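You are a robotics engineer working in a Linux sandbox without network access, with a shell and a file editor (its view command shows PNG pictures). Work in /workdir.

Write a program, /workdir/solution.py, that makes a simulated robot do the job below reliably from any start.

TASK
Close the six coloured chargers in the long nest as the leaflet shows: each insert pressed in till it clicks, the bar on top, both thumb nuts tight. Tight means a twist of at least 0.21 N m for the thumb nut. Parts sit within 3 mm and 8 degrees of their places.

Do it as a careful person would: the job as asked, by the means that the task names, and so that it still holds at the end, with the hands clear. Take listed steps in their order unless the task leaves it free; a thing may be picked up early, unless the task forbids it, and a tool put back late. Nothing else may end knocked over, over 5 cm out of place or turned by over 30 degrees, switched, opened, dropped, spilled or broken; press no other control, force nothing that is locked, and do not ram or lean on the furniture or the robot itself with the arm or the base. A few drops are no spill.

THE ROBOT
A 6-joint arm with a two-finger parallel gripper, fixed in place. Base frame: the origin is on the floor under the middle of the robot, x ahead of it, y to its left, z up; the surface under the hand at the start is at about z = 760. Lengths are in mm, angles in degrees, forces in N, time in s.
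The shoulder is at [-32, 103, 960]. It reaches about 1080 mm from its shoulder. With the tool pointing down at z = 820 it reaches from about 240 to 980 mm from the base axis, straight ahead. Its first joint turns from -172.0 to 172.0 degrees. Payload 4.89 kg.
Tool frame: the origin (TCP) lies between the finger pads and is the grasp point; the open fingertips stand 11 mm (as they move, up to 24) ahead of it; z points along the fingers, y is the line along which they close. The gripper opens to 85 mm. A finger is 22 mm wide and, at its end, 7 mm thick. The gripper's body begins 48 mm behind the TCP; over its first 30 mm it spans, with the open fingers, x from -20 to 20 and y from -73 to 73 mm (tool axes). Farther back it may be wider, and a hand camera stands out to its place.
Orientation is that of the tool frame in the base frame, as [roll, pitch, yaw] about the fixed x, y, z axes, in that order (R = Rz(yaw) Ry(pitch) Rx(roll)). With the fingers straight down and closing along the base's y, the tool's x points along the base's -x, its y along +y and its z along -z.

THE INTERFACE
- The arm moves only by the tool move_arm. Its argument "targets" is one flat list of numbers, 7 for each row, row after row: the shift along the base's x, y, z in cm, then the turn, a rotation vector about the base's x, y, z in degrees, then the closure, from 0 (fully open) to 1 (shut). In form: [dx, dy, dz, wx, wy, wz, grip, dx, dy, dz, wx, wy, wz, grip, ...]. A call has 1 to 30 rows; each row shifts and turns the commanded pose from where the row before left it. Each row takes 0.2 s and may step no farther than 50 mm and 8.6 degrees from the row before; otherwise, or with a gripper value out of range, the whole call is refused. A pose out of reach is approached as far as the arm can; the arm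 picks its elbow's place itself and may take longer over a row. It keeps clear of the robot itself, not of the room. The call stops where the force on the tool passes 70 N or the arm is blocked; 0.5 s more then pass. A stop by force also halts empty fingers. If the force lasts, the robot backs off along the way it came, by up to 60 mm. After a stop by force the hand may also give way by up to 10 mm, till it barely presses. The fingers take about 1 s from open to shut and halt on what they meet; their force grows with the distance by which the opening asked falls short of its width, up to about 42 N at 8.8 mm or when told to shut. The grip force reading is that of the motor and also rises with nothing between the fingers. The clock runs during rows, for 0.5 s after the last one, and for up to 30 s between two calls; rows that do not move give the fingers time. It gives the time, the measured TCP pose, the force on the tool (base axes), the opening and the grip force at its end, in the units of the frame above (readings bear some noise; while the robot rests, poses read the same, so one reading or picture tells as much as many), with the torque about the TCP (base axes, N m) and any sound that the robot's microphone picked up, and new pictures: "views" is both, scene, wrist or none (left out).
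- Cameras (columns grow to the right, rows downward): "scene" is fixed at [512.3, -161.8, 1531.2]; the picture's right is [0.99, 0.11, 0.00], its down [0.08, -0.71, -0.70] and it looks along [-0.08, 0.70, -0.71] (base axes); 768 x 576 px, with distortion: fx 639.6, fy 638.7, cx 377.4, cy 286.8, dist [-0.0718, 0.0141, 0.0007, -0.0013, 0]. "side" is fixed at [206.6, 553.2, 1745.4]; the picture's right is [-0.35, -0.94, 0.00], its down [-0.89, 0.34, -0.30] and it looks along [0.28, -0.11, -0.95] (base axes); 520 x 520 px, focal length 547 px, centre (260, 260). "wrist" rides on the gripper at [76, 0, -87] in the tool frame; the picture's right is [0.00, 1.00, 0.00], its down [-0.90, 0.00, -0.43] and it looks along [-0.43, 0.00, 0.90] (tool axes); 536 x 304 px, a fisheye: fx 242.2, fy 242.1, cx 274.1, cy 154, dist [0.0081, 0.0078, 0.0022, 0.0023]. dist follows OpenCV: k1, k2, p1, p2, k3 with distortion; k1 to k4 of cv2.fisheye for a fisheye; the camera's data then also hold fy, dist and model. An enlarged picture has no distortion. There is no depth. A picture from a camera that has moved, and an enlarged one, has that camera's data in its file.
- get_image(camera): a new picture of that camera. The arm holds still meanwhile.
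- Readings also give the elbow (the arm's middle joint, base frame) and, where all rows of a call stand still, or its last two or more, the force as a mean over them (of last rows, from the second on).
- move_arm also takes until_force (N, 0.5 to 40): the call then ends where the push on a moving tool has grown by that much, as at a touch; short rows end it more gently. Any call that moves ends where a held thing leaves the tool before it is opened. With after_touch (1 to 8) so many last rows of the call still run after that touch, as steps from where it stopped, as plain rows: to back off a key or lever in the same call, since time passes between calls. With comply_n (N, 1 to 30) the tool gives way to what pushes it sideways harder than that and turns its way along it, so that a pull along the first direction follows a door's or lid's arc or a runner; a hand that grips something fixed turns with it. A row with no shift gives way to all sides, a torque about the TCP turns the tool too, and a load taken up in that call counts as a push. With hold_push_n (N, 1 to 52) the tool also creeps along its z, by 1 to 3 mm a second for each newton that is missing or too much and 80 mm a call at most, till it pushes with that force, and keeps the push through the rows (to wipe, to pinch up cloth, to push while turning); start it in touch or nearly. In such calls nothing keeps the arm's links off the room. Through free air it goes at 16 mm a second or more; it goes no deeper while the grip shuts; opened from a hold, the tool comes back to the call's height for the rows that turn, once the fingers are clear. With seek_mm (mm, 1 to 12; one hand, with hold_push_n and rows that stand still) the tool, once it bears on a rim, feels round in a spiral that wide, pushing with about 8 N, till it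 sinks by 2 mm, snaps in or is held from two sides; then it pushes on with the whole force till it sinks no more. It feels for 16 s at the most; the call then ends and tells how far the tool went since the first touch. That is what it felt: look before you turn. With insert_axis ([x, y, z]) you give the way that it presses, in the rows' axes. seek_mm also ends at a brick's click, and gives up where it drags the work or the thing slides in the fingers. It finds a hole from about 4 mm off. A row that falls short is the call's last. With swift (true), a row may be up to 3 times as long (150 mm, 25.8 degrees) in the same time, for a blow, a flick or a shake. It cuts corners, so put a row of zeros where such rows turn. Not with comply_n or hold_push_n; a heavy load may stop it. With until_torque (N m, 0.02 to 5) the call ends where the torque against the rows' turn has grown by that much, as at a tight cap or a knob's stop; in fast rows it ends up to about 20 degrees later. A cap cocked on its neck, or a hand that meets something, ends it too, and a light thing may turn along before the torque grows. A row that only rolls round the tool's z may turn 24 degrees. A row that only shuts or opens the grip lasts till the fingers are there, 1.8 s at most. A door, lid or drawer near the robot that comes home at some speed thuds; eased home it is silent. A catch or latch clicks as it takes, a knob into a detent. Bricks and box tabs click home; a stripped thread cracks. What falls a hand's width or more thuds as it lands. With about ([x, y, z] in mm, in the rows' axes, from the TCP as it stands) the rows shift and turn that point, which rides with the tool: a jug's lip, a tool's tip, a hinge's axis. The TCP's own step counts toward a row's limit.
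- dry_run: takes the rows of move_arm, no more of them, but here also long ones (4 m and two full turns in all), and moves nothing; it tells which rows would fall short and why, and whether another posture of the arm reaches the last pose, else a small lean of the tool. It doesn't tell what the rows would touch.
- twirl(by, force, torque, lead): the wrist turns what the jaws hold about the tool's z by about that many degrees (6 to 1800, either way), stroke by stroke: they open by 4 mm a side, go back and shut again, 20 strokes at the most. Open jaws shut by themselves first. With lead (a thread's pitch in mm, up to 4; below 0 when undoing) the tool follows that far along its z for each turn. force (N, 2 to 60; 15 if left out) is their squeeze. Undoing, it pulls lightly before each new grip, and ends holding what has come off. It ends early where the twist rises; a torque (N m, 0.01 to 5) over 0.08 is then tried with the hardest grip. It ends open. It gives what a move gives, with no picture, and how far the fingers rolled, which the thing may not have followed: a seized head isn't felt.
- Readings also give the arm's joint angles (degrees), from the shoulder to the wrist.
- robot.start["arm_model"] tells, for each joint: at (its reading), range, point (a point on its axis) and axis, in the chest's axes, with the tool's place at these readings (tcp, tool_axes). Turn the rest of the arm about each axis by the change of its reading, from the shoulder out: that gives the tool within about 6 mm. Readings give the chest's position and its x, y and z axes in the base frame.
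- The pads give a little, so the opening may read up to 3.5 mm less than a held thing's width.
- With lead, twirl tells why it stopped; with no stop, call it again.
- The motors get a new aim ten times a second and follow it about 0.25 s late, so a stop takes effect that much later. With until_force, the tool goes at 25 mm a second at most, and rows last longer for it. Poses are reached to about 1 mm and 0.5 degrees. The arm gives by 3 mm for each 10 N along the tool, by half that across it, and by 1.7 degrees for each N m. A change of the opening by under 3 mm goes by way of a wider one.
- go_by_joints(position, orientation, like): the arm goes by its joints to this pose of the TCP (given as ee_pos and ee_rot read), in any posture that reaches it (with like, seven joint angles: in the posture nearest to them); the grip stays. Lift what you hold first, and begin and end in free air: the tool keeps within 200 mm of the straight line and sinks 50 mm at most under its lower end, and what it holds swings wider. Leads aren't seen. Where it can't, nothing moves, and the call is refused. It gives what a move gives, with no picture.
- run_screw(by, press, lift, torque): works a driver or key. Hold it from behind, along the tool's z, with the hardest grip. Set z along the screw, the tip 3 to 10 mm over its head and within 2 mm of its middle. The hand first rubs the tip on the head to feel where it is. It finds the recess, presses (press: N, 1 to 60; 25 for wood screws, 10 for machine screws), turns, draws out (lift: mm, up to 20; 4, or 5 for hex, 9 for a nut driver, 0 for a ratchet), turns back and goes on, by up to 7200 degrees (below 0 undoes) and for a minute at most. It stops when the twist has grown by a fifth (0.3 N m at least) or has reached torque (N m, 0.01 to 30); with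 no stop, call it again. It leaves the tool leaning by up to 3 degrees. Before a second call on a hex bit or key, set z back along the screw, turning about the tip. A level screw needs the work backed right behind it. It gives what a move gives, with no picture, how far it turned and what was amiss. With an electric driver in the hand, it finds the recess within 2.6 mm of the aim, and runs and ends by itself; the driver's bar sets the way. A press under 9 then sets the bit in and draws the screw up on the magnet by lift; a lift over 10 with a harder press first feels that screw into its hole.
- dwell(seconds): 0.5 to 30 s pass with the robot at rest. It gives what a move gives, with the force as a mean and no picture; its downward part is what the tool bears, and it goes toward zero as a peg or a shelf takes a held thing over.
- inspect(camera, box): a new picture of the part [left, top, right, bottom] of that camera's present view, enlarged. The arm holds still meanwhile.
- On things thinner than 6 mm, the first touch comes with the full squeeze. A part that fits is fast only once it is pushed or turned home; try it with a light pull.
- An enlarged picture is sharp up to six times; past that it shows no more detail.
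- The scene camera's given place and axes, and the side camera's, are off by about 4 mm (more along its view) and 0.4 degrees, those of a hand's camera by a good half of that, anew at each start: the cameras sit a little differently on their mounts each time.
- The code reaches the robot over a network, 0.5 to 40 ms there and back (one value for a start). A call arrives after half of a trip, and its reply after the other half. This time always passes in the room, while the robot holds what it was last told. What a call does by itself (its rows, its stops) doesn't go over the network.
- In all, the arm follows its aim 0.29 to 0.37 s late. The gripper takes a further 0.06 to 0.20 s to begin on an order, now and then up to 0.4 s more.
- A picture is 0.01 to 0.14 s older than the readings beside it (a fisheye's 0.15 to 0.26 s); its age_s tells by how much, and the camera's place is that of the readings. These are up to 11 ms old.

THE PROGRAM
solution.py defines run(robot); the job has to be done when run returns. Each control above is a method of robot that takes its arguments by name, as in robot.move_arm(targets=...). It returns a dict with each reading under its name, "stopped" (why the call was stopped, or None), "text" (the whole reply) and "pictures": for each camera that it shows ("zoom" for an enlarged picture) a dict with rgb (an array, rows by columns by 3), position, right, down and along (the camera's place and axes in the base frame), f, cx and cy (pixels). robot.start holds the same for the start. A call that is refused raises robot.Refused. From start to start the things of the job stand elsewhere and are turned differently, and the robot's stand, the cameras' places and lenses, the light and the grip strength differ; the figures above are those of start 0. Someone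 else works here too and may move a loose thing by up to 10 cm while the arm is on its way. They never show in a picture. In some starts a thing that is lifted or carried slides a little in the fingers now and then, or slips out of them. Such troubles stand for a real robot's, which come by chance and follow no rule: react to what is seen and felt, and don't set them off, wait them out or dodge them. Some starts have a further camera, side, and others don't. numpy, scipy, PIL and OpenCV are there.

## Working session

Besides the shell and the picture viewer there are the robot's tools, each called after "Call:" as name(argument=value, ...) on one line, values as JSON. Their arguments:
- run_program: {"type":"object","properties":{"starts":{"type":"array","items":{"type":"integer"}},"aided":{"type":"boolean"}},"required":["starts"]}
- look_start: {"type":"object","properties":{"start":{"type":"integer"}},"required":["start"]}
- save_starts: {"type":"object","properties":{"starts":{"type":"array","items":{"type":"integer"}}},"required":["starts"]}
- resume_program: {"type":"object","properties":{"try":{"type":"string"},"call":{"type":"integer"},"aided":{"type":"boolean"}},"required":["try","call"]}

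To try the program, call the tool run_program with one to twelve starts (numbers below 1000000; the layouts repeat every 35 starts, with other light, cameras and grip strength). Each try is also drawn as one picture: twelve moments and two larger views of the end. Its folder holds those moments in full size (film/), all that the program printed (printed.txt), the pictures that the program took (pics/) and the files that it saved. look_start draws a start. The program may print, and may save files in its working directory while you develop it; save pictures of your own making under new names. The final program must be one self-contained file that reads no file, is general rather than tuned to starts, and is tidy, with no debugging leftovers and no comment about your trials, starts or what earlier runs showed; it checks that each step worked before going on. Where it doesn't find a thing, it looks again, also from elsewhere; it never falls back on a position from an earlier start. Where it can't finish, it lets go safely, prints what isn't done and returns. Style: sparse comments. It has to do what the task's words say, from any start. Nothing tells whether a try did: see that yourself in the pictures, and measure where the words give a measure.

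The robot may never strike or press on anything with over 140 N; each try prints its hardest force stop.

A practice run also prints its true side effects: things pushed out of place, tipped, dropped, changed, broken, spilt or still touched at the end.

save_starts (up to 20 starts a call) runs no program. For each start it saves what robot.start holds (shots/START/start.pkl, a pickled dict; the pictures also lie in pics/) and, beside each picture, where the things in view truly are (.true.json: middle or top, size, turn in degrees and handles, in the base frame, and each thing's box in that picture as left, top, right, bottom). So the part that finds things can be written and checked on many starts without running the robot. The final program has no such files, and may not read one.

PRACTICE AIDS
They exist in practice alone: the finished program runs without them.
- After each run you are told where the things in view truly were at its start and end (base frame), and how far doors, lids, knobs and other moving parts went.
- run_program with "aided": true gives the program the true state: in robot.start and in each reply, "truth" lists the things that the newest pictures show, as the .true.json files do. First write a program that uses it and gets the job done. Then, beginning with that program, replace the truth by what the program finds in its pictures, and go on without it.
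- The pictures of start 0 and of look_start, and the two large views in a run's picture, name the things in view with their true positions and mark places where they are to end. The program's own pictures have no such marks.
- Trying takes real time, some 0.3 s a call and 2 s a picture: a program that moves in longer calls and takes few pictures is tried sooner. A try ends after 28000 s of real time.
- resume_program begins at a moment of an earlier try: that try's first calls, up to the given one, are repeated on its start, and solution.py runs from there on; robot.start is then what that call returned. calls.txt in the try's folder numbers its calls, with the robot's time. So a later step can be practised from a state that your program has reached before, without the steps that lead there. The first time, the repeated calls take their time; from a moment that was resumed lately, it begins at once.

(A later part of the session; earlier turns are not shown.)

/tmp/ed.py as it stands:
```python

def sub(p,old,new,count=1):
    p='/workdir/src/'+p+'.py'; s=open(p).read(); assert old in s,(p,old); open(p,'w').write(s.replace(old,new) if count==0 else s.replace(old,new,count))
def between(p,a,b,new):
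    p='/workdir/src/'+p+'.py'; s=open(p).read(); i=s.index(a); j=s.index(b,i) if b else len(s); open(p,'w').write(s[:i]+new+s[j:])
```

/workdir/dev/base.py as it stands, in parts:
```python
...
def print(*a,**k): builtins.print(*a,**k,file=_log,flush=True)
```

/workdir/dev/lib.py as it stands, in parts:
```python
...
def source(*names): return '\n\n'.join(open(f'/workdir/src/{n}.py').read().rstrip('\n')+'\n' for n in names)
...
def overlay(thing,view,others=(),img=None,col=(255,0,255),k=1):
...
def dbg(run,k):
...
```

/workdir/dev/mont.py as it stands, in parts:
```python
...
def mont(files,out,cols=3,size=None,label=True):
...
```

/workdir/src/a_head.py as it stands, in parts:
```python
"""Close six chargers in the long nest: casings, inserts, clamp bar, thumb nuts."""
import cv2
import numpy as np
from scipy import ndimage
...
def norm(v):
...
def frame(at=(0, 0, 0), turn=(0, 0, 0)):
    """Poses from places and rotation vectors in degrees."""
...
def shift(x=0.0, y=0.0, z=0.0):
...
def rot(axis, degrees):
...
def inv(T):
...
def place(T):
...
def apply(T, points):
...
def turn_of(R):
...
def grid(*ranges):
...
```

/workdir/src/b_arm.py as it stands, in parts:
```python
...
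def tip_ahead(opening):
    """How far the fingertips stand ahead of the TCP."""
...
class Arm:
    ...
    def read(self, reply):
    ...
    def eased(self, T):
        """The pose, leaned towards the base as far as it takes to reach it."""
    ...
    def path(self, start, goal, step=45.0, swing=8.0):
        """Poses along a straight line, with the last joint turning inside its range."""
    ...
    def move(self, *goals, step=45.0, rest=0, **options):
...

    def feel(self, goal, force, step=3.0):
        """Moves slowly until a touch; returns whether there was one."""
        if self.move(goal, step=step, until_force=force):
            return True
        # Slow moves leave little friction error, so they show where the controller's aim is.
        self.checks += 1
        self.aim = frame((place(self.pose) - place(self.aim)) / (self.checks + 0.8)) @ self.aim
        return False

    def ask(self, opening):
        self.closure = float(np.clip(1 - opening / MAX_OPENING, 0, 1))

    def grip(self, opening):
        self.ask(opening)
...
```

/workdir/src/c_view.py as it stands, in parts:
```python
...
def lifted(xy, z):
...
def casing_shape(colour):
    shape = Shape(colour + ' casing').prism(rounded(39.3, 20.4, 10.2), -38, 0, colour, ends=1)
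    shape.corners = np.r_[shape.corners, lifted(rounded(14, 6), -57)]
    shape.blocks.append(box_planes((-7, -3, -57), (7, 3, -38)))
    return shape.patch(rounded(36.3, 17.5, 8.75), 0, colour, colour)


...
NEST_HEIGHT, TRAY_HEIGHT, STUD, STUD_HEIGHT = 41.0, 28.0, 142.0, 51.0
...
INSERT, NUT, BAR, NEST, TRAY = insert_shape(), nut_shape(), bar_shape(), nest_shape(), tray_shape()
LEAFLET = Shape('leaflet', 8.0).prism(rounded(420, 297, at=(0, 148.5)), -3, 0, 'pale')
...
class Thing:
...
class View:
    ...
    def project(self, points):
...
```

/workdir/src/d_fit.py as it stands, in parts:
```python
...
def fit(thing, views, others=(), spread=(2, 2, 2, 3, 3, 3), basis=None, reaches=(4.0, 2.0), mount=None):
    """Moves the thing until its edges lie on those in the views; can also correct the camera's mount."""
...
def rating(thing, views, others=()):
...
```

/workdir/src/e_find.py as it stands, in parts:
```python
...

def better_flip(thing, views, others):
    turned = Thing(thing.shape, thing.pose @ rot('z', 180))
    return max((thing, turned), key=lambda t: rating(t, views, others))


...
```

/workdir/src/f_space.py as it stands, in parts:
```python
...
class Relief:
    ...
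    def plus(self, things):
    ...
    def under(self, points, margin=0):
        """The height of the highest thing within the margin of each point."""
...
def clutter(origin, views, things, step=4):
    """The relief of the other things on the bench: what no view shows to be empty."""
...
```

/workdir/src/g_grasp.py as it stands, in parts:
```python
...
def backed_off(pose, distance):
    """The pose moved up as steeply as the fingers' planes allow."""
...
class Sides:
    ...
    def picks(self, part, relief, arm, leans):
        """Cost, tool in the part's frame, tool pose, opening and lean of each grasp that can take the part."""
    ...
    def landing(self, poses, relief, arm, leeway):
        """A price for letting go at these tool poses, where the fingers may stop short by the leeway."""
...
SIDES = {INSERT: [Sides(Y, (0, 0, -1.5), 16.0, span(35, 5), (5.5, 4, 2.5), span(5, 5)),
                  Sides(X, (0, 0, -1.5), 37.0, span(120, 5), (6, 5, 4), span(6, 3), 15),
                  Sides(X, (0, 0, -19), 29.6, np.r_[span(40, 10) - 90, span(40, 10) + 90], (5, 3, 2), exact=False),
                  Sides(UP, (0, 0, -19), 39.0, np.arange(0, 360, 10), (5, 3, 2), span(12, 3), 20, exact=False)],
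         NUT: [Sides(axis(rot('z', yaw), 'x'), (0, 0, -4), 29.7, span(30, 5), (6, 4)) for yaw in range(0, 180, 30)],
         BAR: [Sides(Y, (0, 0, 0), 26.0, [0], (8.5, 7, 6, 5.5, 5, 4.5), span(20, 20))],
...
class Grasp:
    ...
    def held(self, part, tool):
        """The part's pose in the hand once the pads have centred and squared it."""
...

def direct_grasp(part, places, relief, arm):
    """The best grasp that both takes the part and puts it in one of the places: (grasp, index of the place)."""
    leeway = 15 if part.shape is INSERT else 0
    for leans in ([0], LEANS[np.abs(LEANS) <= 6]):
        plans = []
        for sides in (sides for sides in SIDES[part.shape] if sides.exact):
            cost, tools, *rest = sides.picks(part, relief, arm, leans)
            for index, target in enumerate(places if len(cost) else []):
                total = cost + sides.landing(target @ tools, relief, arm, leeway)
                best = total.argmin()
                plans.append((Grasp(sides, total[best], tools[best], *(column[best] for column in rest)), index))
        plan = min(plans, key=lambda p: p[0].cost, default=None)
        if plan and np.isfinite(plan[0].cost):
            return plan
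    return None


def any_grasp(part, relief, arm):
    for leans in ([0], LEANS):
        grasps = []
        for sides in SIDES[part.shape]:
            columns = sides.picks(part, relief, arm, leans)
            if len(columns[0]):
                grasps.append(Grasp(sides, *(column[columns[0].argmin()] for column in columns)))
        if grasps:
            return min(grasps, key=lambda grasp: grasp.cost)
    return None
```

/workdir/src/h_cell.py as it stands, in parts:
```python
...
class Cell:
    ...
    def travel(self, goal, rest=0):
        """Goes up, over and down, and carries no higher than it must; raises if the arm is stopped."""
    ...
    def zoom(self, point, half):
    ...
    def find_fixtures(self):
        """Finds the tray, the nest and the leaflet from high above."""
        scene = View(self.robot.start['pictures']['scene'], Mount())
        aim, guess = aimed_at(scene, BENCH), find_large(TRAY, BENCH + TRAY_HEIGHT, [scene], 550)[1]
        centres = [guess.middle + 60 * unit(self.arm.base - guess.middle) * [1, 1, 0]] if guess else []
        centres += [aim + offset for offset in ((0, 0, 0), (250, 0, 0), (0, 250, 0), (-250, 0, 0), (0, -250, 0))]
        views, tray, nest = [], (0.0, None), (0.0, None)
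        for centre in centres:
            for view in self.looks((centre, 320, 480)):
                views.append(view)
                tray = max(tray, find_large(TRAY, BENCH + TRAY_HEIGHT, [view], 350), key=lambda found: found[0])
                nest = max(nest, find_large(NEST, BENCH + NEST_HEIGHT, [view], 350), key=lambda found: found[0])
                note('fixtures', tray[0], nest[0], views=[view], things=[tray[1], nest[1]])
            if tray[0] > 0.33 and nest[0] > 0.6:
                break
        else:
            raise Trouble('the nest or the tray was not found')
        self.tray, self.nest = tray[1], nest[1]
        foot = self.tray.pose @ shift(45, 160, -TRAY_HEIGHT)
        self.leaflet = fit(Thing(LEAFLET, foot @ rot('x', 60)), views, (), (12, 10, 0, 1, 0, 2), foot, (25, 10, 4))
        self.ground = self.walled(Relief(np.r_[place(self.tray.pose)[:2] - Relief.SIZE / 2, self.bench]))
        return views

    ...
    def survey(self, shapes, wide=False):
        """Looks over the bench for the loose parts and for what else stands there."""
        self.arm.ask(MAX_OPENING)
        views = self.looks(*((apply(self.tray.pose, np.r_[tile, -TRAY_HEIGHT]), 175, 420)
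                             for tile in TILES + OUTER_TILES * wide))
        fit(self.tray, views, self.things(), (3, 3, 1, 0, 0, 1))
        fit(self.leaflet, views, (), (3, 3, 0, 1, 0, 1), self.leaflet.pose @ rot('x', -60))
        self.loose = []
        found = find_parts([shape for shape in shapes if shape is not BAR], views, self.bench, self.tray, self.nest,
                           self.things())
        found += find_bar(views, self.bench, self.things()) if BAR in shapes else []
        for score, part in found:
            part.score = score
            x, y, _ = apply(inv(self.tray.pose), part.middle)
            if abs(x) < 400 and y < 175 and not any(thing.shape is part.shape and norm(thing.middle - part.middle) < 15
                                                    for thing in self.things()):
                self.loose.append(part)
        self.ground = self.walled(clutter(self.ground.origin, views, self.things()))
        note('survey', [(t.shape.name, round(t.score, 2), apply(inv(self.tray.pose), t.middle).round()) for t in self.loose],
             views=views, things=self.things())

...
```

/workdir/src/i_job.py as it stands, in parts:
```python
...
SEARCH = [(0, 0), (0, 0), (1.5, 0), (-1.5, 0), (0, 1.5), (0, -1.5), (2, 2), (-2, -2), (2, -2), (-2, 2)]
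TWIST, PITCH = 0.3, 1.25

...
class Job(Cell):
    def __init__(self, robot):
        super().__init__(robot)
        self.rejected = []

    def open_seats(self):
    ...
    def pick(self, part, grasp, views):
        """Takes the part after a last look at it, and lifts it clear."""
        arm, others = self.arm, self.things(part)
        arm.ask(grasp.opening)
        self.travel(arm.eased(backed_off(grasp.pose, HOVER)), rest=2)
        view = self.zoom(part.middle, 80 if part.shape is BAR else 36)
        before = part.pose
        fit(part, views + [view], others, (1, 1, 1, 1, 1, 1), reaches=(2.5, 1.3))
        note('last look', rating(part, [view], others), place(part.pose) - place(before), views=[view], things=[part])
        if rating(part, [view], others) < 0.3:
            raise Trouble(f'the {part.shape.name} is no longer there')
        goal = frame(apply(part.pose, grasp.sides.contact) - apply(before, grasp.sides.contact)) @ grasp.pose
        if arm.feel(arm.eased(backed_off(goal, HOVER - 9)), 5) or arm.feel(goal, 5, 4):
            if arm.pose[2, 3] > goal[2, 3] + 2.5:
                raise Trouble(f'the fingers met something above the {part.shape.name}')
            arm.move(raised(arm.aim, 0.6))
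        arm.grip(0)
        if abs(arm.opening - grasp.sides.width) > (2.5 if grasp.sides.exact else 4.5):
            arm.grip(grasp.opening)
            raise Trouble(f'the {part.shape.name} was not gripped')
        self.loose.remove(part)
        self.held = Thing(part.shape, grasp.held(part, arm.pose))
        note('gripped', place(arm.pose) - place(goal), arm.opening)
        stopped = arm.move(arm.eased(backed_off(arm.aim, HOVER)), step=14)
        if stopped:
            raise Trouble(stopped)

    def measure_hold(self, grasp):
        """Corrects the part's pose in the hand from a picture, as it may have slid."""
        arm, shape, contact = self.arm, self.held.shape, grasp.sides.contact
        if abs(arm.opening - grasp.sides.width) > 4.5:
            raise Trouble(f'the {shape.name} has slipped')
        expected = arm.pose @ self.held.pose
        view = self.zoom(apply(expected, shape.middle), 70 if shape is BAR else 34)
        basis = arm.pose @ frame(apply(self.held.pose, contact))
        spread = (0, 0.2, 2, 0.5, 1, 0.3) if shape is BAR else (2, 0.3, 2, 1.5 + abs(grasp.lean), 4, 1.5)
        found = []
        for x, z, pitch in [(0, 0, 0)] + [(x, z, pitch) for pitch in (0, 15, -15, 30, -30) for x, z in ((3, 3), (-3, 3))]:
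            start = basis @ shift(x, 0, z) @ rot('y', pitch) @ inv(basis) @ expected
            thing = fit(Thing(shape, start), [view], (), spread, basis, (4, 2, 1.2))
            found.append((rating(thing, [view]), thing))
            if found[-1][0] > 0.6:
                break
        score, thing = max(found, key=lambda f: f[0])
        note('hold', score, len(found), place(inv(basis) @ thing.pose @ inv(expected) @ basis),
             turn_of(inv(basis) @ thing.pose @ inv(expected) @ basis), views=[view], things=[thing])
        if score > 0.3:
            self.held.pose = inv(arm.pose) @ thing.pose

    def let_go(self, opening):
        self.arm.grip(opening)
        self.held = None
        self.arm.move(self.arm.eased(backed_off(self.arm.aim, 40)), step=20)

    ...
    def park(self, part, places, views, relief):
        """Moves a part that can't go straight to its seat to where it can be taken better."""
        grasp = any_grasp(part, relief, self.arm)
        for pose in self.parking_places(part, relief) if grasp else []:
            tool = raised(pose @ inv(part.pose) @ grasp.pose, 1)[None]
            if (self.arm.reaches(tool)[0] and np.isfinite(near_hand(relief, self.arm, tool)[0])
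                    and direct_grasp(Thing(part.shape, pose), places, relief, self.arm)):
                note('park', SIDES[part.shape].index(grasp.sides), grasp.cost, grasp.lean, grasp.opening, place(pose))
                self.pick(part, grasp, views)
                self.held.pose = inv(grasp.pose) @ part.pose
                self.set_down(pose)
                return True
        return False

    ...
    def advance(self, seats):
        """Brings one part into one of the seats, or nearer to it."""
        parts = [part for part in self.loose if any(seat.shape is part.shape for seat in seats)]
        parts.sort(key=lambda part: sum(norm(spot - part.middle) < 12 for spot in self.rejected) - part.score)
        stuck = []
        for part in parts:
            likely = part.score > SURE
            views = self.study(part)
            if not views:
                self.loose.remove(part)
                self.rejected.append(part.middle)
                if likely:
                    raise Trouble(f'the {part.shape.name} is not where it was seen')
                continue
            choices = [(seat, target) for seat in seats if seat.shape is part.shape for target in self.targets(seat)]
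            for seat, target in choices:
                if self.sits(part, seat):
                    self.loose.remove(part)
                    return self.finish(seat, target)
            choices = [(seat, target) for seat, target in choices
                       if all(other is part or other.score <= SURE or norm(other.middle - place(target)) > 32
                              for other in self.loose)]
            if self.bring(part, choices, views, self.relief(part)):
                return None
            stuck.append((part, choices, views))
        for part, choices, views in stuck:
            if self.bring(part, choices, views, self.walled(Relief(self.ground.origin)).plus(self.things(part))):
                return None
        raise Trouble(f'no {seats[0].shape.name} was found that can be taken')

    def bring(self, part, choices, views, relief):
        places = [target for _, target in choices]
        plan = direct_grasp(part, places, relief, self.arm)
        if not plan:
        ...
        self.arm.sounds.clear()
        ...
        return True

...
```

View /tmp/m.jpg

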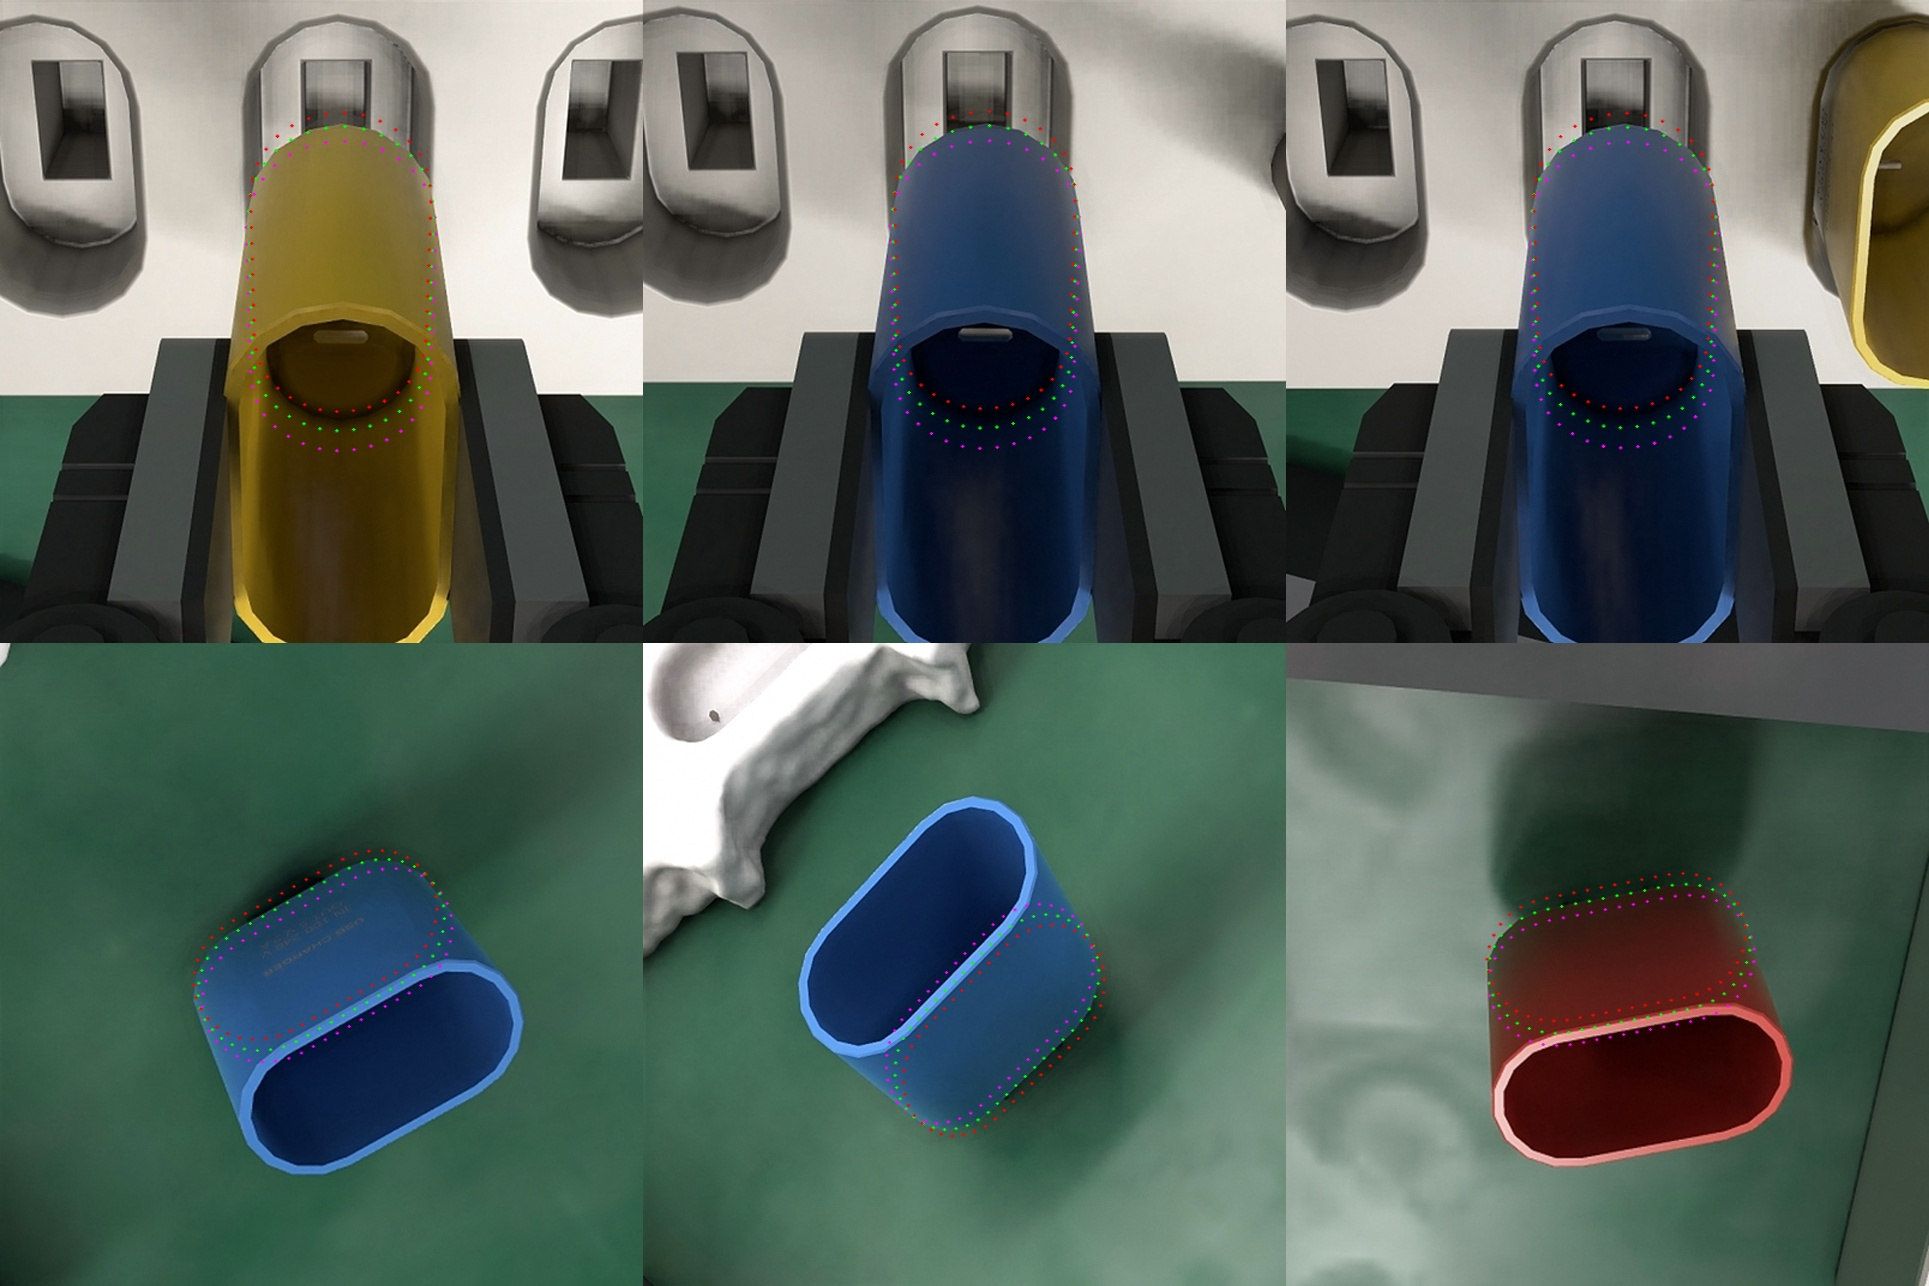

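```bash
cd /workdir && for d in runs/002_start0 runs/003_start0 runs/004_start0; do echo $d; ls $d/pics | grep png | tr '\n' ' '; echo; done; cat runs/002_start0/solution.py | tail -30; python3 - <<'E'
import pickle
D=pickle.load(open('/workdir/dev/layouts.pkl','rb'))
for s,C,T in sorted(D.values(),key=lambda v:v[0]):
    print(s,[int(t['yaw']) for t in T if 'casing' in t['name'] and t['centre'][2]>791],[int(t['yaw']) for t in T if 'insert' in t['name'] and t['centre'][2]>787])
E
```

```text
runs/002_start0
000_scene.png 000_side.png 000_wrist.png 001_zoom.png 002_zoom.png 003_zoom.png 004_zoom.png 005_zoom.png 006_zoom.png 007_zoom.png 008_zoom.png 009_zoom.png 
runs/003_start0
000_scene.png 000_side.png 000_wrist.png 002_wrist.png 003_zoom.png 005_wrist.png 006_zoom.png 007_zoom.png 010_wrist.png 011_zoom.png 012_zoom.png 014_wrist.png 015_zoom.png 018_zoom.png 020_zoom.png 023_zoom.png 025_zoom.png 
runs/004_start0
000_scene.png 000_side.png 000_wrist.png 041_zoom.png 042_wrist.png 045_zoom.png 046_wrist.png 049_zoom.png 050_wrist.png 052_zoom.png 053_wrist.png 055_zoom.png 056_wrist.png 059_zoom.png 061_zoom.png 064_zoom.png 066_zoom.png 069_zoom.png 071_zoom.png 073_zoom.png 076_zoom.png 078_zoom.png 081_zoom.png 083_zoom.png 086_zoom.png 088_zoom.png 091_zoom.png 093_zoom.png 096_zoom.png 099_zoom.png 101_zoom.png 104_zoom.png 106_zoom.png 108_zoom.png 111_zoom.png 113_zoom.png 115_zoom.png 117_zoom.png 120_zoom.png 122_zoom.png 124_zoom.png 127_zoom.png 129_zoom.png 131_zoom.png 133_zoom.png 136_zoom.png 138_zoom.png 140_wrist.png 141_zoom.png 
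import numpy as np
def run(robot):
    print({k:v for k,v in robot.start.items() if k!='pictures'})
    for box in ([460,50,768,340],[500,80,640,185],[570,110,700,230],[630,150,768,270],[460,150,600,255],[540,190,660,300],[600,220,730,340],[200,240,430,400],[340,210,590,420]):
        r=robot.inspect(camera='scene',box=box)
        print(r['text'])
        print({k:(v if k!='rgb' else v.shape) for k,v in r['pictures']['zoom'].items()})
0 [45, 45, 45, 45] [45, 45, 45, 45]
1 [45, 45, 45, 45] [45, 45, 45, 45, 45]
2 [45, 45, 45, 45, 45, 45] [45]
3 [45, 45] [45, 45, 45]
4 [45, 45, 45, 45, 45] [45, 45]
5 [46, 46, 46, 46, 46] [46, 46, 46]
6 [45, 45, 45, 45, 45, 45] [45, 45, 45]
7 [45, 45, 45, 45, 45] [45, 45, 45, 45, 45, 45]
8 [45, 45, -135] [45, 45]
9 [45, 45, 45, 45, 45] [45, 45, 45]
10 [45, 45, 45] [45, 45, 45, 45]
11 [45, 45, 45, 45] [45, 45, 45, 45, 45]
12 [45, 45, 45, 45, 45, 45] [45]
13 [45, 45, 45] [45, 45]
14 [45, 45, 45, 45] [45, 45, 45]
15 [45, 45, 45] [45, 45, 45, 45]
16 [45, 45, 45] [45, 45, 45]
17 [45, 45, 45] [45, 45, 45, 45]
18 [45, 45, 45, 45, 45] [45, 45, 45]
19 [45, 45, 45, 45, 45] [45, 45, 45, 45]
```

```bash
cd /workdir && python3 - <<'E'
import sys; sys.path.insert(0,'dev')
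from lib import *
mont(sorted(glob.glob('runs/003_start0/pics/*_zoom.png'))[:6],'/tmp/m.jpg',3,640)
E
```

```text
(no output)
```

View /tmp/m.jpg

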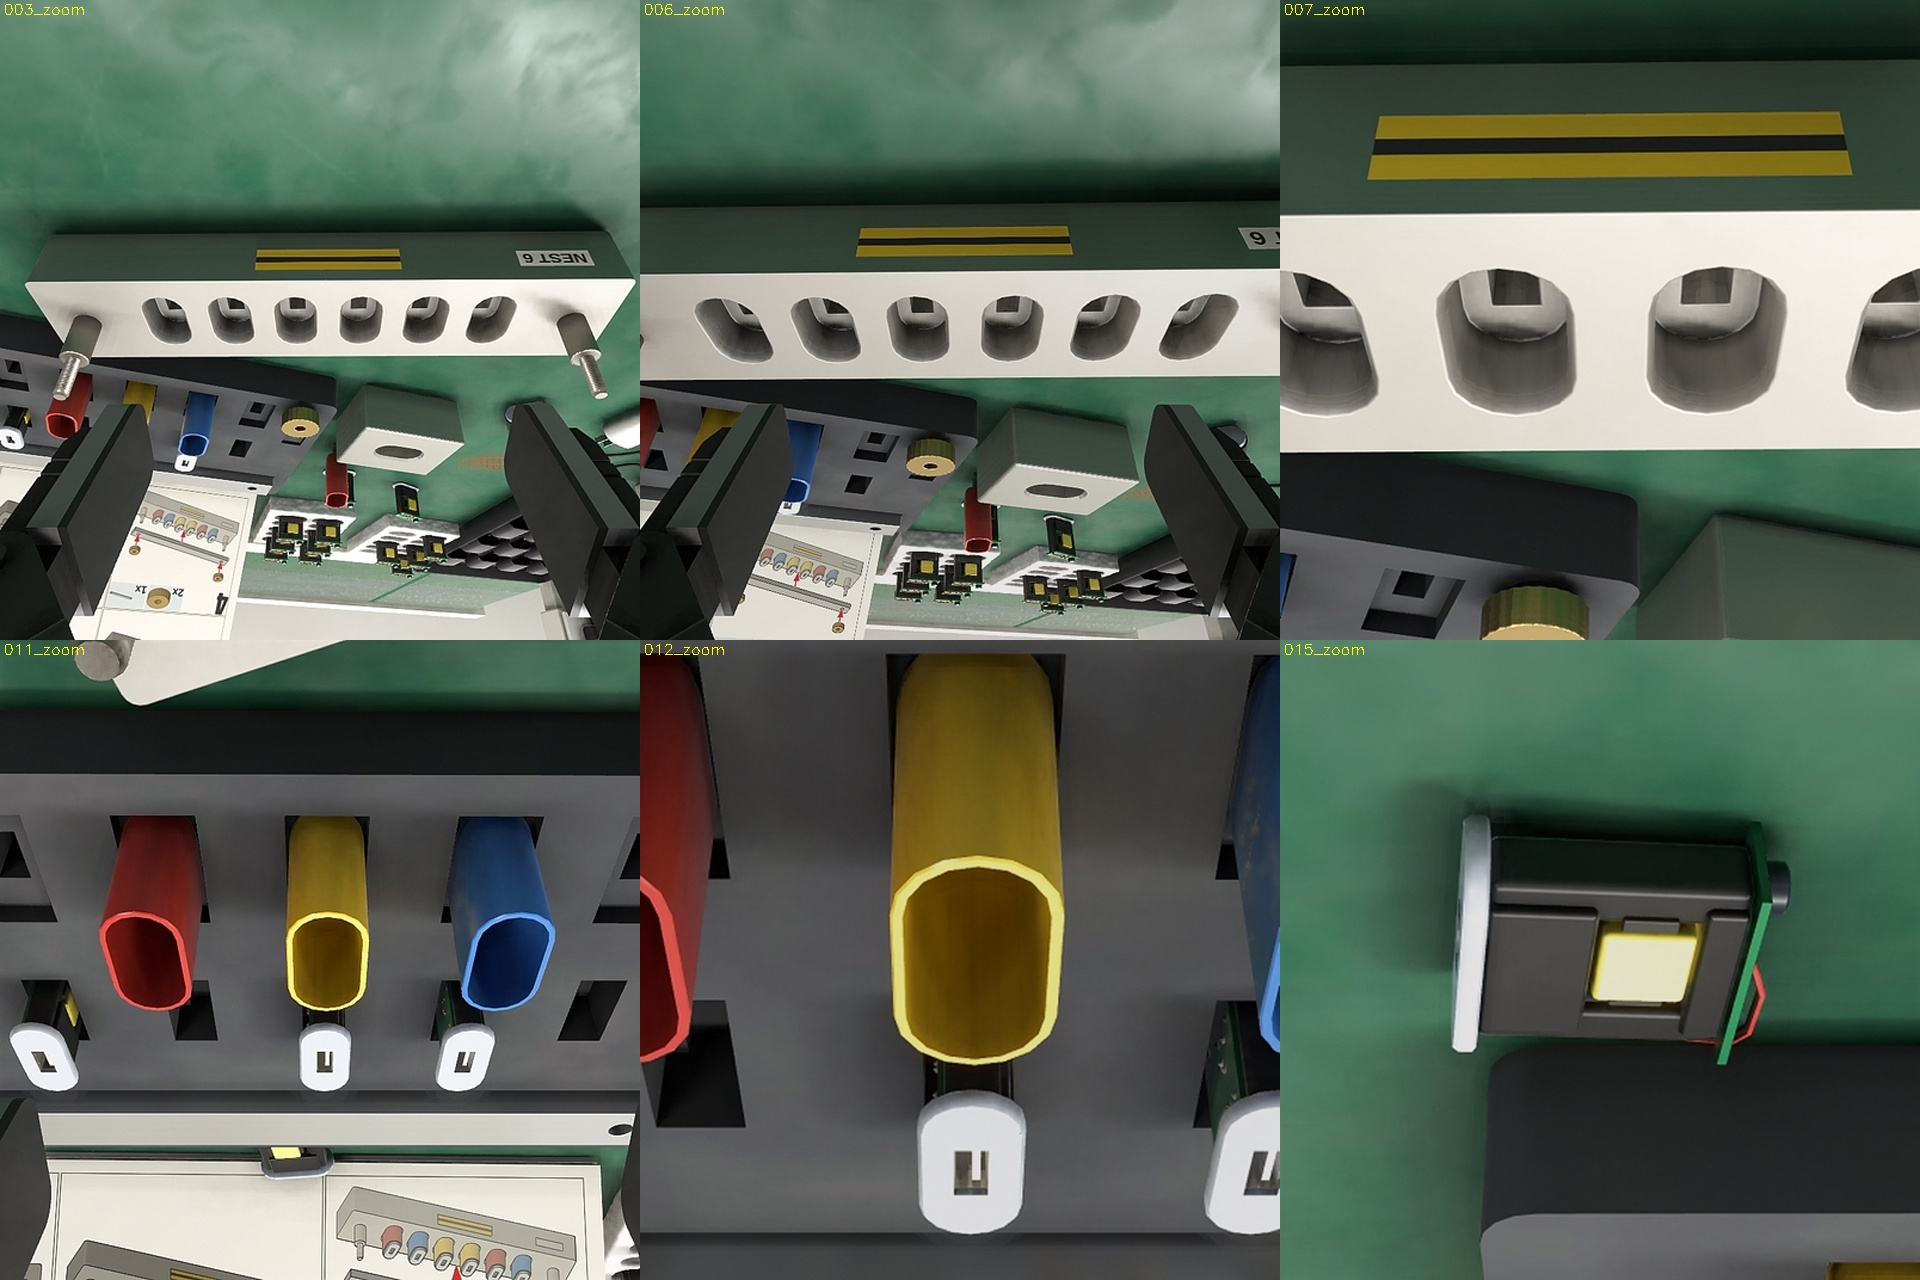

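```bash
cd /workdir && grep -B1 'TROUBLE the fingers' runs/019_start0/log.txt | grep 'err' | cut -c1-130; cat > /tmp/c3.py <<'E'
import sys,time; sys.path.insert(0,'dev')
from lib import *
def note(*a,**k): pass
exec(source('a_head','b_arm','c_view','d_fit','e_find','f_space','g_grasp'))
_,ts=dbg('019',3); leaf=[t for t in ts if t.shape is LEAFLET][0]; tray=[t for t in ts if t.shape is TRAY][0]
vs,(t,)=dbg('019',46); vs+=dbg('019',47)[0]
T=frame([670.5,646.1,797.1]); T[:3,:3]=Rotation.from_euler('xyz',[-175.1,-9.9,-37.4],degrees=True).as_matrix()
tips=apply(T,grid([-11,11],[-29.5,-22.45,22.45,29.5],[tip_ahead(44.9)]))
print('in insert',apply(inv(t.pose),tips)); print('in leaflet',apply(inv(leaf.pose),tips)); print('in tray',apply(inv(tray.pose),tips)); print(place(inv(tray.pose)@leaf.pose))
ims=[]
for v in vs:
    img=overlay(leaf,v,k=1.2)
    for u in v.project(tips): cv2.circle(img,tuple(np.rint(((u+.5)*1.2-.5)*8).astype(int)),20,(0,0,255),-1,cv2.LINE_AA,3)
    ims.append(img)
mont(ims,'/tmp/m.jpg',3)
E
python3 /tmp/c3.py
```

```text
      . t=466.2 [670.5, 646.1, 797.1] [-175.1, -9.9, -37.4] err [-0.31 -0.92  9.06] F [-1.0, 0.6, -0.4] w 44.9 stopped in row 5: t
      . t=523.9 [674.8, 642.1, 796.9] [175.2, 9.7, 142.7] err [-0.69 -1.49  7.47] F [-1.0, 0.3, -0.3] w 45.0 stopped in row 5: the
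      . t=617.3 [670.2, 649.1, 799.4] [-177.7, -20.0, -37.0] err [-0.27  0.91  9.66] F [0.5, -0.2, -0.9] w 45.1 stopped in row 5: 
      . t=704.2 [674.9, 642.5, 797.4] [-176.2, -9.8, -37.4] err [-0.64 -1.11  8.29] F [-0.3, -0.2, -1.2] w 44.6 stopped in row 5: 
      . t=791.8 [673.8, 644.7, 797.8] [-177.4, -19.9, -36.9] err [ 0.63 -0.83  8.72] F [-0.3, 0.0, 0.5] w 44.9 stopped in row 5: t
      . t=878.4 [674.8, 643.6, 797.3] [175.4, 9.7, 143.0] err [-1.01  0.08  9.4 ] F [-1.2, -0.5, -0.2] w 44.8 stopped in row 5: th
      . t=967.5 [672.8, 647.3, 798.4] [178.1, 9.3, 143.0] err [ 1.11 -0.3  10.2 ] F [0.4, 0.0, -0.7] w 45.1 stopped in row 5: the 
      . t=1056.3 [672.6, 645.7, 795.9] [-177.9, -10.0, -36.8] err [-1.03 -0.16  7.51] F [-1.0, 0.0, 0.0] w 44.8 stopped in row 5: 
in insert [[  4.44   7.27  10.45]
 [  4.46   7.23   3.4 ]
 [  4.55   7.01 -41.5 ]
 [  4.56   6.98 -48.55]
 [-17.24  10.98  10.39]
 [-17.23  10.95   3.34]
 [-17.14  10.73 -41.56]
 [-17.12  10.69 -48.61]]
in leaflet [[-56.54  13.47   8.98]
 [-55.34   9.5   14.68]
 [-47.67 -15.8   50.97]
 [-46.47 -19.77  56.67]
 [-35.13  18.44   7.92]
 [-33.93  14.47  13.62]
 [-26.27 -10.83  49.92]
 [-25.06 -14.8   55.62]]
in tray [[-16.94 165.81 -11.61]
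 [-15.91 158.86 -12.2 ]
 [ -9.31 114.61 -15.98]
 [ -8.28 107.66 -16.58]
 [  4.54 168.69  -7.83]
 [  5.58 161.74  -8.42]
 [ 12.17 117.49 -12.2 ]
 [ 13.2  110.54 -12.79]]
[ 39.61 165.48 -27.76]
```

View /tmp/m.jpg

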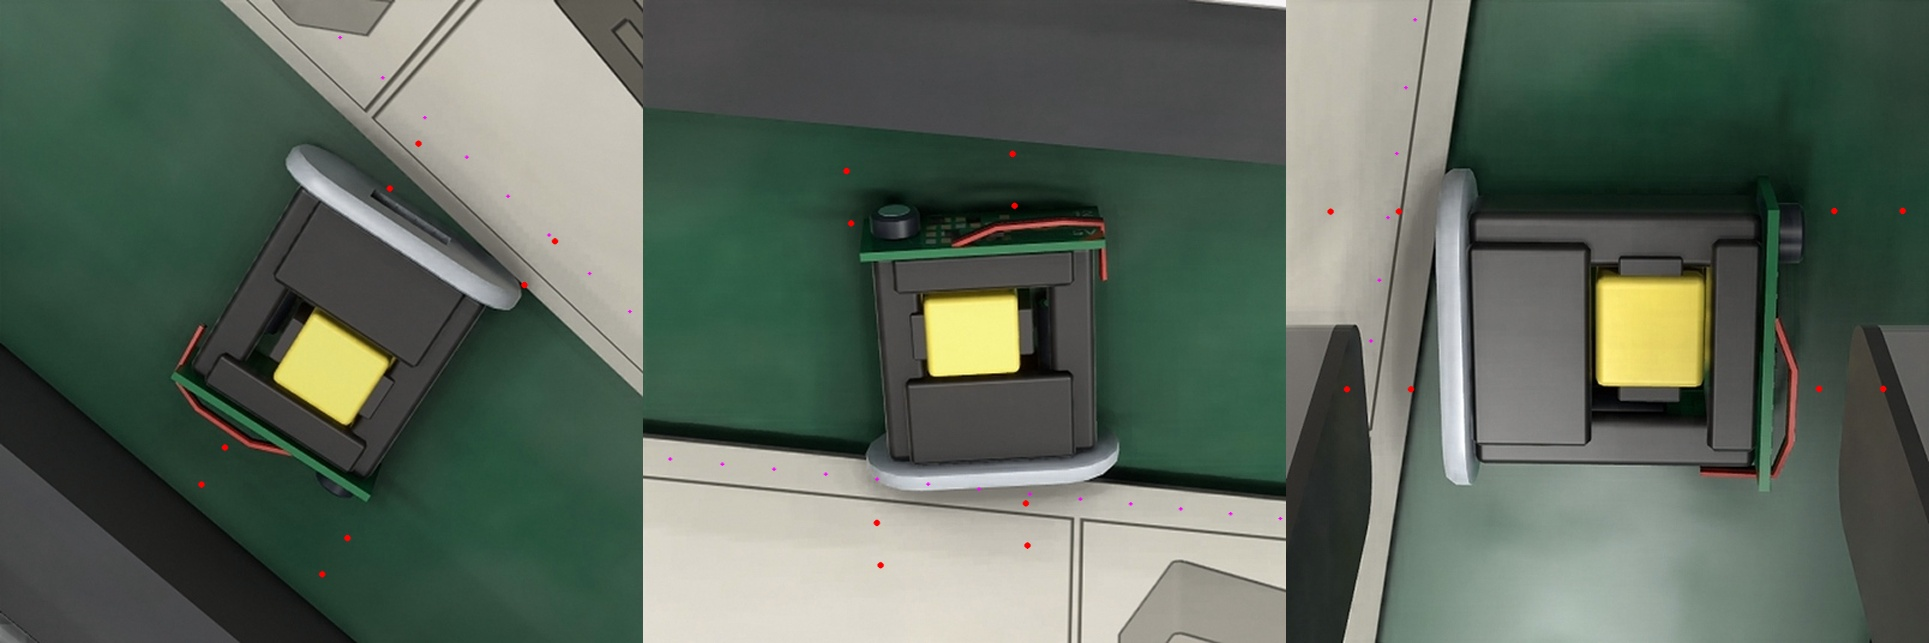

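```bash
cd /workdir && python3 - <<'E'
exec(open('/tmp/ed.py').read())
sub('c_view',"-38, 0, colour, ends=1)","-38, 0, colour)")
sub('a_head',"import cv2\n","import copy\n\nimport cv2\n")
sub('e_find',"def better_flip(",'''def fit_leaflet(leaflet, views, spread, reaches):
    """Fits the paper's outline, with the printed lines closed over."""
    views = [copy.copy(view) for view in views]
    for view in views:
        view.rgb = cv2.morphologyEx(view.rgb, cv2.MORPH_CLOSE, np.ones((5, 5), np.uint8))
    return fit(leaflet, views, (), (spread, spread, 0, 1, 0, spread / 6), leaflet.pose @ rot('x', -60), reaches)


def better_flip(''')
sub('h_cell',"self.tray.pose @ shift(45, 160, -TRAY_HEIGHT)","self.tray.pose @ shift(45, 160, 1.5 - TRAY_HEIGHT)")
sub('h_cell',"fit(Thing(LEAFLET, foot @ rot('x', 60)), views, (), (12, 10, 0, 1, 0, 2), foot, (25, 10, 4))","fit_leaflet(Thing(LEAFLET, foot @ rot('x', 60)), views, 12, (25, 10, 4))")
sub('h_cell',"fit(self.leaflet, views, (), (3, 3, 0, 1, 0, 1), self.leaflet.pose @ rot('x', -60))","fit_leaflet(self.leaflet, views, 4, (10, 4, 2))")
E
cat > /tmp/c4.py <<'E'
import sys,time; sys.path.insert(0,'dev')
from lib import *
def note(*a,**k): pass
exec(source('a_head','b_arm','c_view','d_fit','e_find','f_space','g_grasp'))
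vs,ts=dbg('019',3); leaf=[t for t in ts if t.shape is LEAFLET][0]; tray=[t for t in ts if t.shape is TRAY][0]
v1,_=dbg('019',1); v1[0].mount=vs[0].mount
leaf.pose=tray.pose@shift(45,160,1.5-28)@rot('x',60); fit_leaflet(leaf,v1,12,(25,10,4)); print(place(inv(tray.pose)@leaf.pose),turn_of(inv(tray.pose)@leaf.pose))
fit_leaflet(leaf,vs,4,(10,4,2)); print(place(inv(tray.pose)@leaf.pose),turn_of(inv(tray.pose)@leaf.pose),place(tray.pose))
t0=time.time(); origin=np.r_[place(tray.pose)[:2]-520,759.8]; g=clutter(origin,vs,ts); print(time.time()-t0)
def show(rel):
    P=apply(tray.pose,lifted(grid(np.arange(-420,420,.66),np.arange(260,-330,-.66)),0)); n=len(np.arange(-420,420,.66))
    return cv2.applyColorMap(np.uint8(np.clip(rel.under(P).reshape(n,-1).T*3,0,255)),cv2.COLORMAP_TURBO)
w,(t,)=dbg('019',46)
mont([show(g.plus(ts)),overlay(leaf,w[1],k=1.1)],'/tmp/m.jpg',2)
class R: pass
rb=R(); rb.start=pickle.load(open('shots/0/start.pkl','rb')); arm=Arm(rb)
rel=g.plus([q for q in ts if norm(q.middle-t.middle)>10])
for s in SIDES[INSERT]:
    c=s.picks(t,rel,arm,[0])[0]; print(len(c),c.min() if len(c) else None)
E
python3 /tmp/c4.py
```

```text
[ 41.46 160.57 -26.5 ] [60.01 -0.71 -1.22]
[ 42.91 159.91 -26.5 ] [60.02 -0.71 -1.23] [578.19 546.33 787.76]
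1.7902450561523438
0 None
0 None
18 1.3660456718995495
0 None
```

View /tmp/m.jpg

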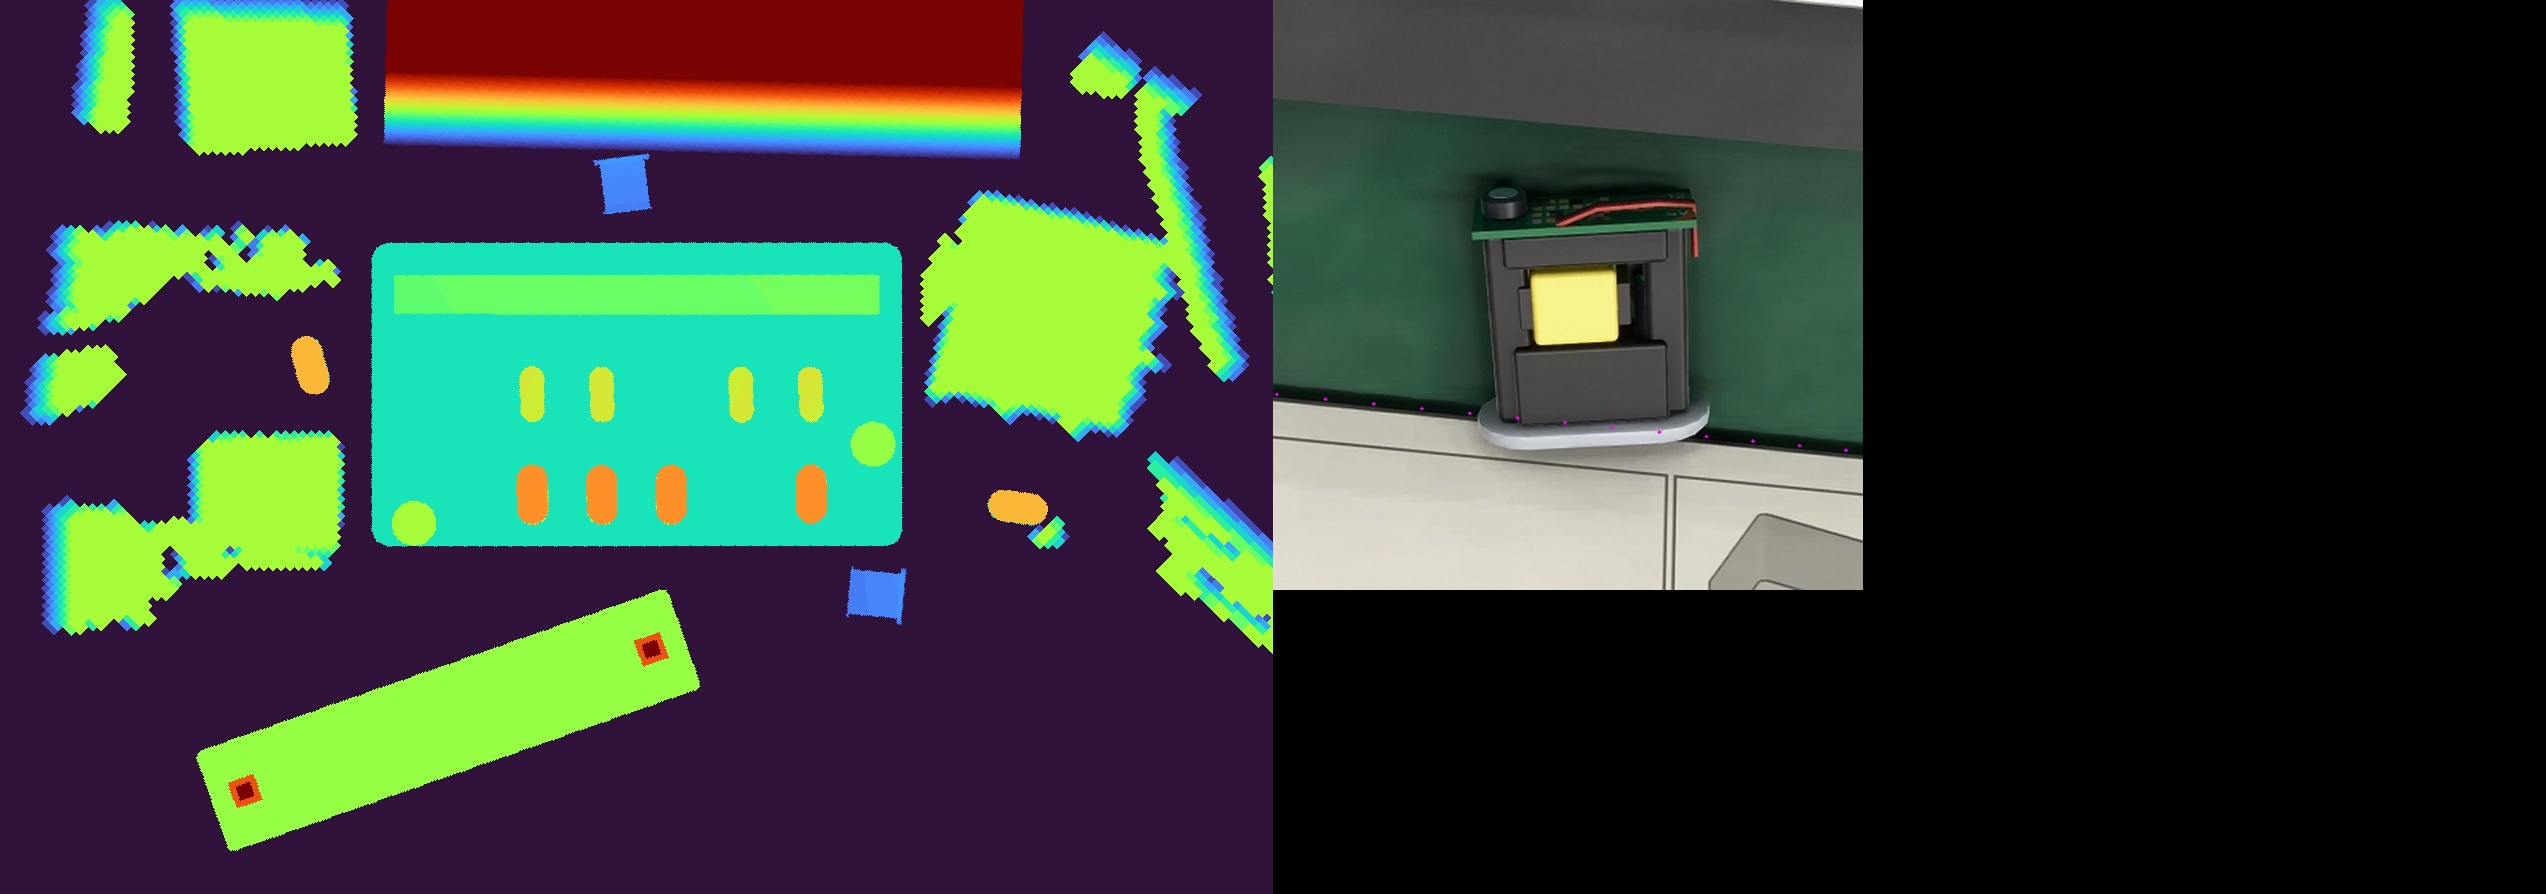

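```bash
cd /workdir && python3 - <<'E'
exec(open('/tmp/ed.py').read())
between('b_arm','    def feel(','    def ask(','''    def feel(self, goal, force, step=3.0):
        """Moves slowly until a touch; returns whether there was one."""
        line, checks = np.array([self.aim] + self.path(self.aim, goal, 0.2)), self.checks
        stopped = self.move(goal, step=step, until_force=force)
        if not stopped:
            # Slow moves leave little friction error, so they show where the controller's aim is.
            self.checks += 1
            self.aim = frame((place(self.pose) - place(self.aim)) / (self.checks * np.array([1, 1, 0]) + 1.8)) @ self.aim
        elif "row's line" in stopped:
            self.aim, self.checks = line[norm(place(line) - place(self.pose)).argmin()], checks
        return bool(stopped)

''')
between('i_job',"        view = self.zoom(apply(expected, shape.middle), 70","    def let_go(",'''        view = self.zoom(apply(expected, shape.middle / 2), 70 if shape is BAR else 38)
        basis = arm.pose @ frame(apply(self.held.pose, contact))
        spread = (0, 0.2, 2, 0.5, 1, 0.3) if shape is BAR else (2, 0.3, 2, 1.5 + abs(grasp.lean), 4, 1.5)
        found = []
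        for x, z, pitch in SLIDES:
            start = basis @ shift(x, 0, z) @ rot('y', pitch) @ inv(basis) @ expected
            thing = fit(Thing(shape, start), [view], (), spread, basis, (4, 2, 1.2))
            slide = inv(basis) @ thing.pose @ inv(expected) @ basis
            found.append((rating(thing, [view]) - 0.006 * norm(place(slide)) - 0.002 * norm(turn_of(slide)), thing))
            if found[-1][0] > 0.65:
                break
        score, thing = max(found, key=lambda f: f[0])
        note('hold', score, len(found), place(inv(basis) @ thing.pose @ inv(expected) @ basis),
             turn_of(inv(basis) @ thing.pose @ inv(expected) @ basis), views=[view], things=[thing])
        if score > 0.3:
            self.held.pose = inv(arm.pose) @ thing.pose

''')
sub('i_job',"TWIST, PITCH","SLIDES = [(0, 0, 0)] + [(x, z, pitch) for pitch in (0, 15, -15, 30, -30) for x, z in ((3, 3), (-3, 3))]\nTWIST, PITCH")
sub('g_grasp',"def direct_grasp(part, places, relief, arm):","def direct_grasp(part, places, relief, arm, failed=()):")
sub('g_grasp',"total = cost + sides.landing(target @ tools, relief, arm, leeway)","total = cost + sides.landing(target @ tools, relief, arm, leeway) + 30 * failed.count(sides)")
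sub('g_grasp',"for sides in SIDES[part.shape] if sides.exact):","for sides in SIDES[part.shape] if sides.exact and failed.count(sides) < 2):")
sub('g_grasp',"def any_grasp(part, relief, arm):","def any_grasp(part, relief, arm, failed):")
sub('g_grasp',"return min(grasps, key=lambda grasp: grasp.cost)","return min(grasps, key=lambda grasp: grasp.cost + 60 * failed.count(grasp.sides))")
sub('i_job',"        self.rejected = []\n","""        self.failures = []

    def failed(self, part):
        \"\"\"The sides by which the part could not be taken where it is; None for a look that did not bear it out.\"\"\"
        return [sides for spot, sides in self.failures if norm(spot - part.middle) < 12]
""")
sub('i_job',"sum(norm(spot - part.middle) < 12 for spot in self.rejected) - part.score","len(self.failed(part)) - part.score")
sub('i_job',"self.rejected.append(part.middle)","self.failures.append((part.middle, None))")
sub('i_job',"grasp = any_grasp(part, relief, self.arm)","grasp = any_grasp(part, relief, self.arm, self.failed(part))")
sub('i_job',"plan = direct_grasp(part, places, relief, self.arm)","plan = direct_grasp(part, places, relief, self.arm, self.failed(part))")
sub('i_job',"        arm.ask(grasp.opening)\n        self.travel(arm.eased(backed_off(grasp.pose","        self.failures.append((part.middle, grasp.sides))\n        arm.ask(grasp.opening)\n        self.travel(arm.eased(backed_off(grasp.pose")
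sub('i_job',"        self.loose.remove(part)\n        self.held = Thing","        self.failures.pop()\n        self.loose.remove(part)\n        self.held = Thing")
E
python3 dev/build.py
```

```text
1576 lines
```

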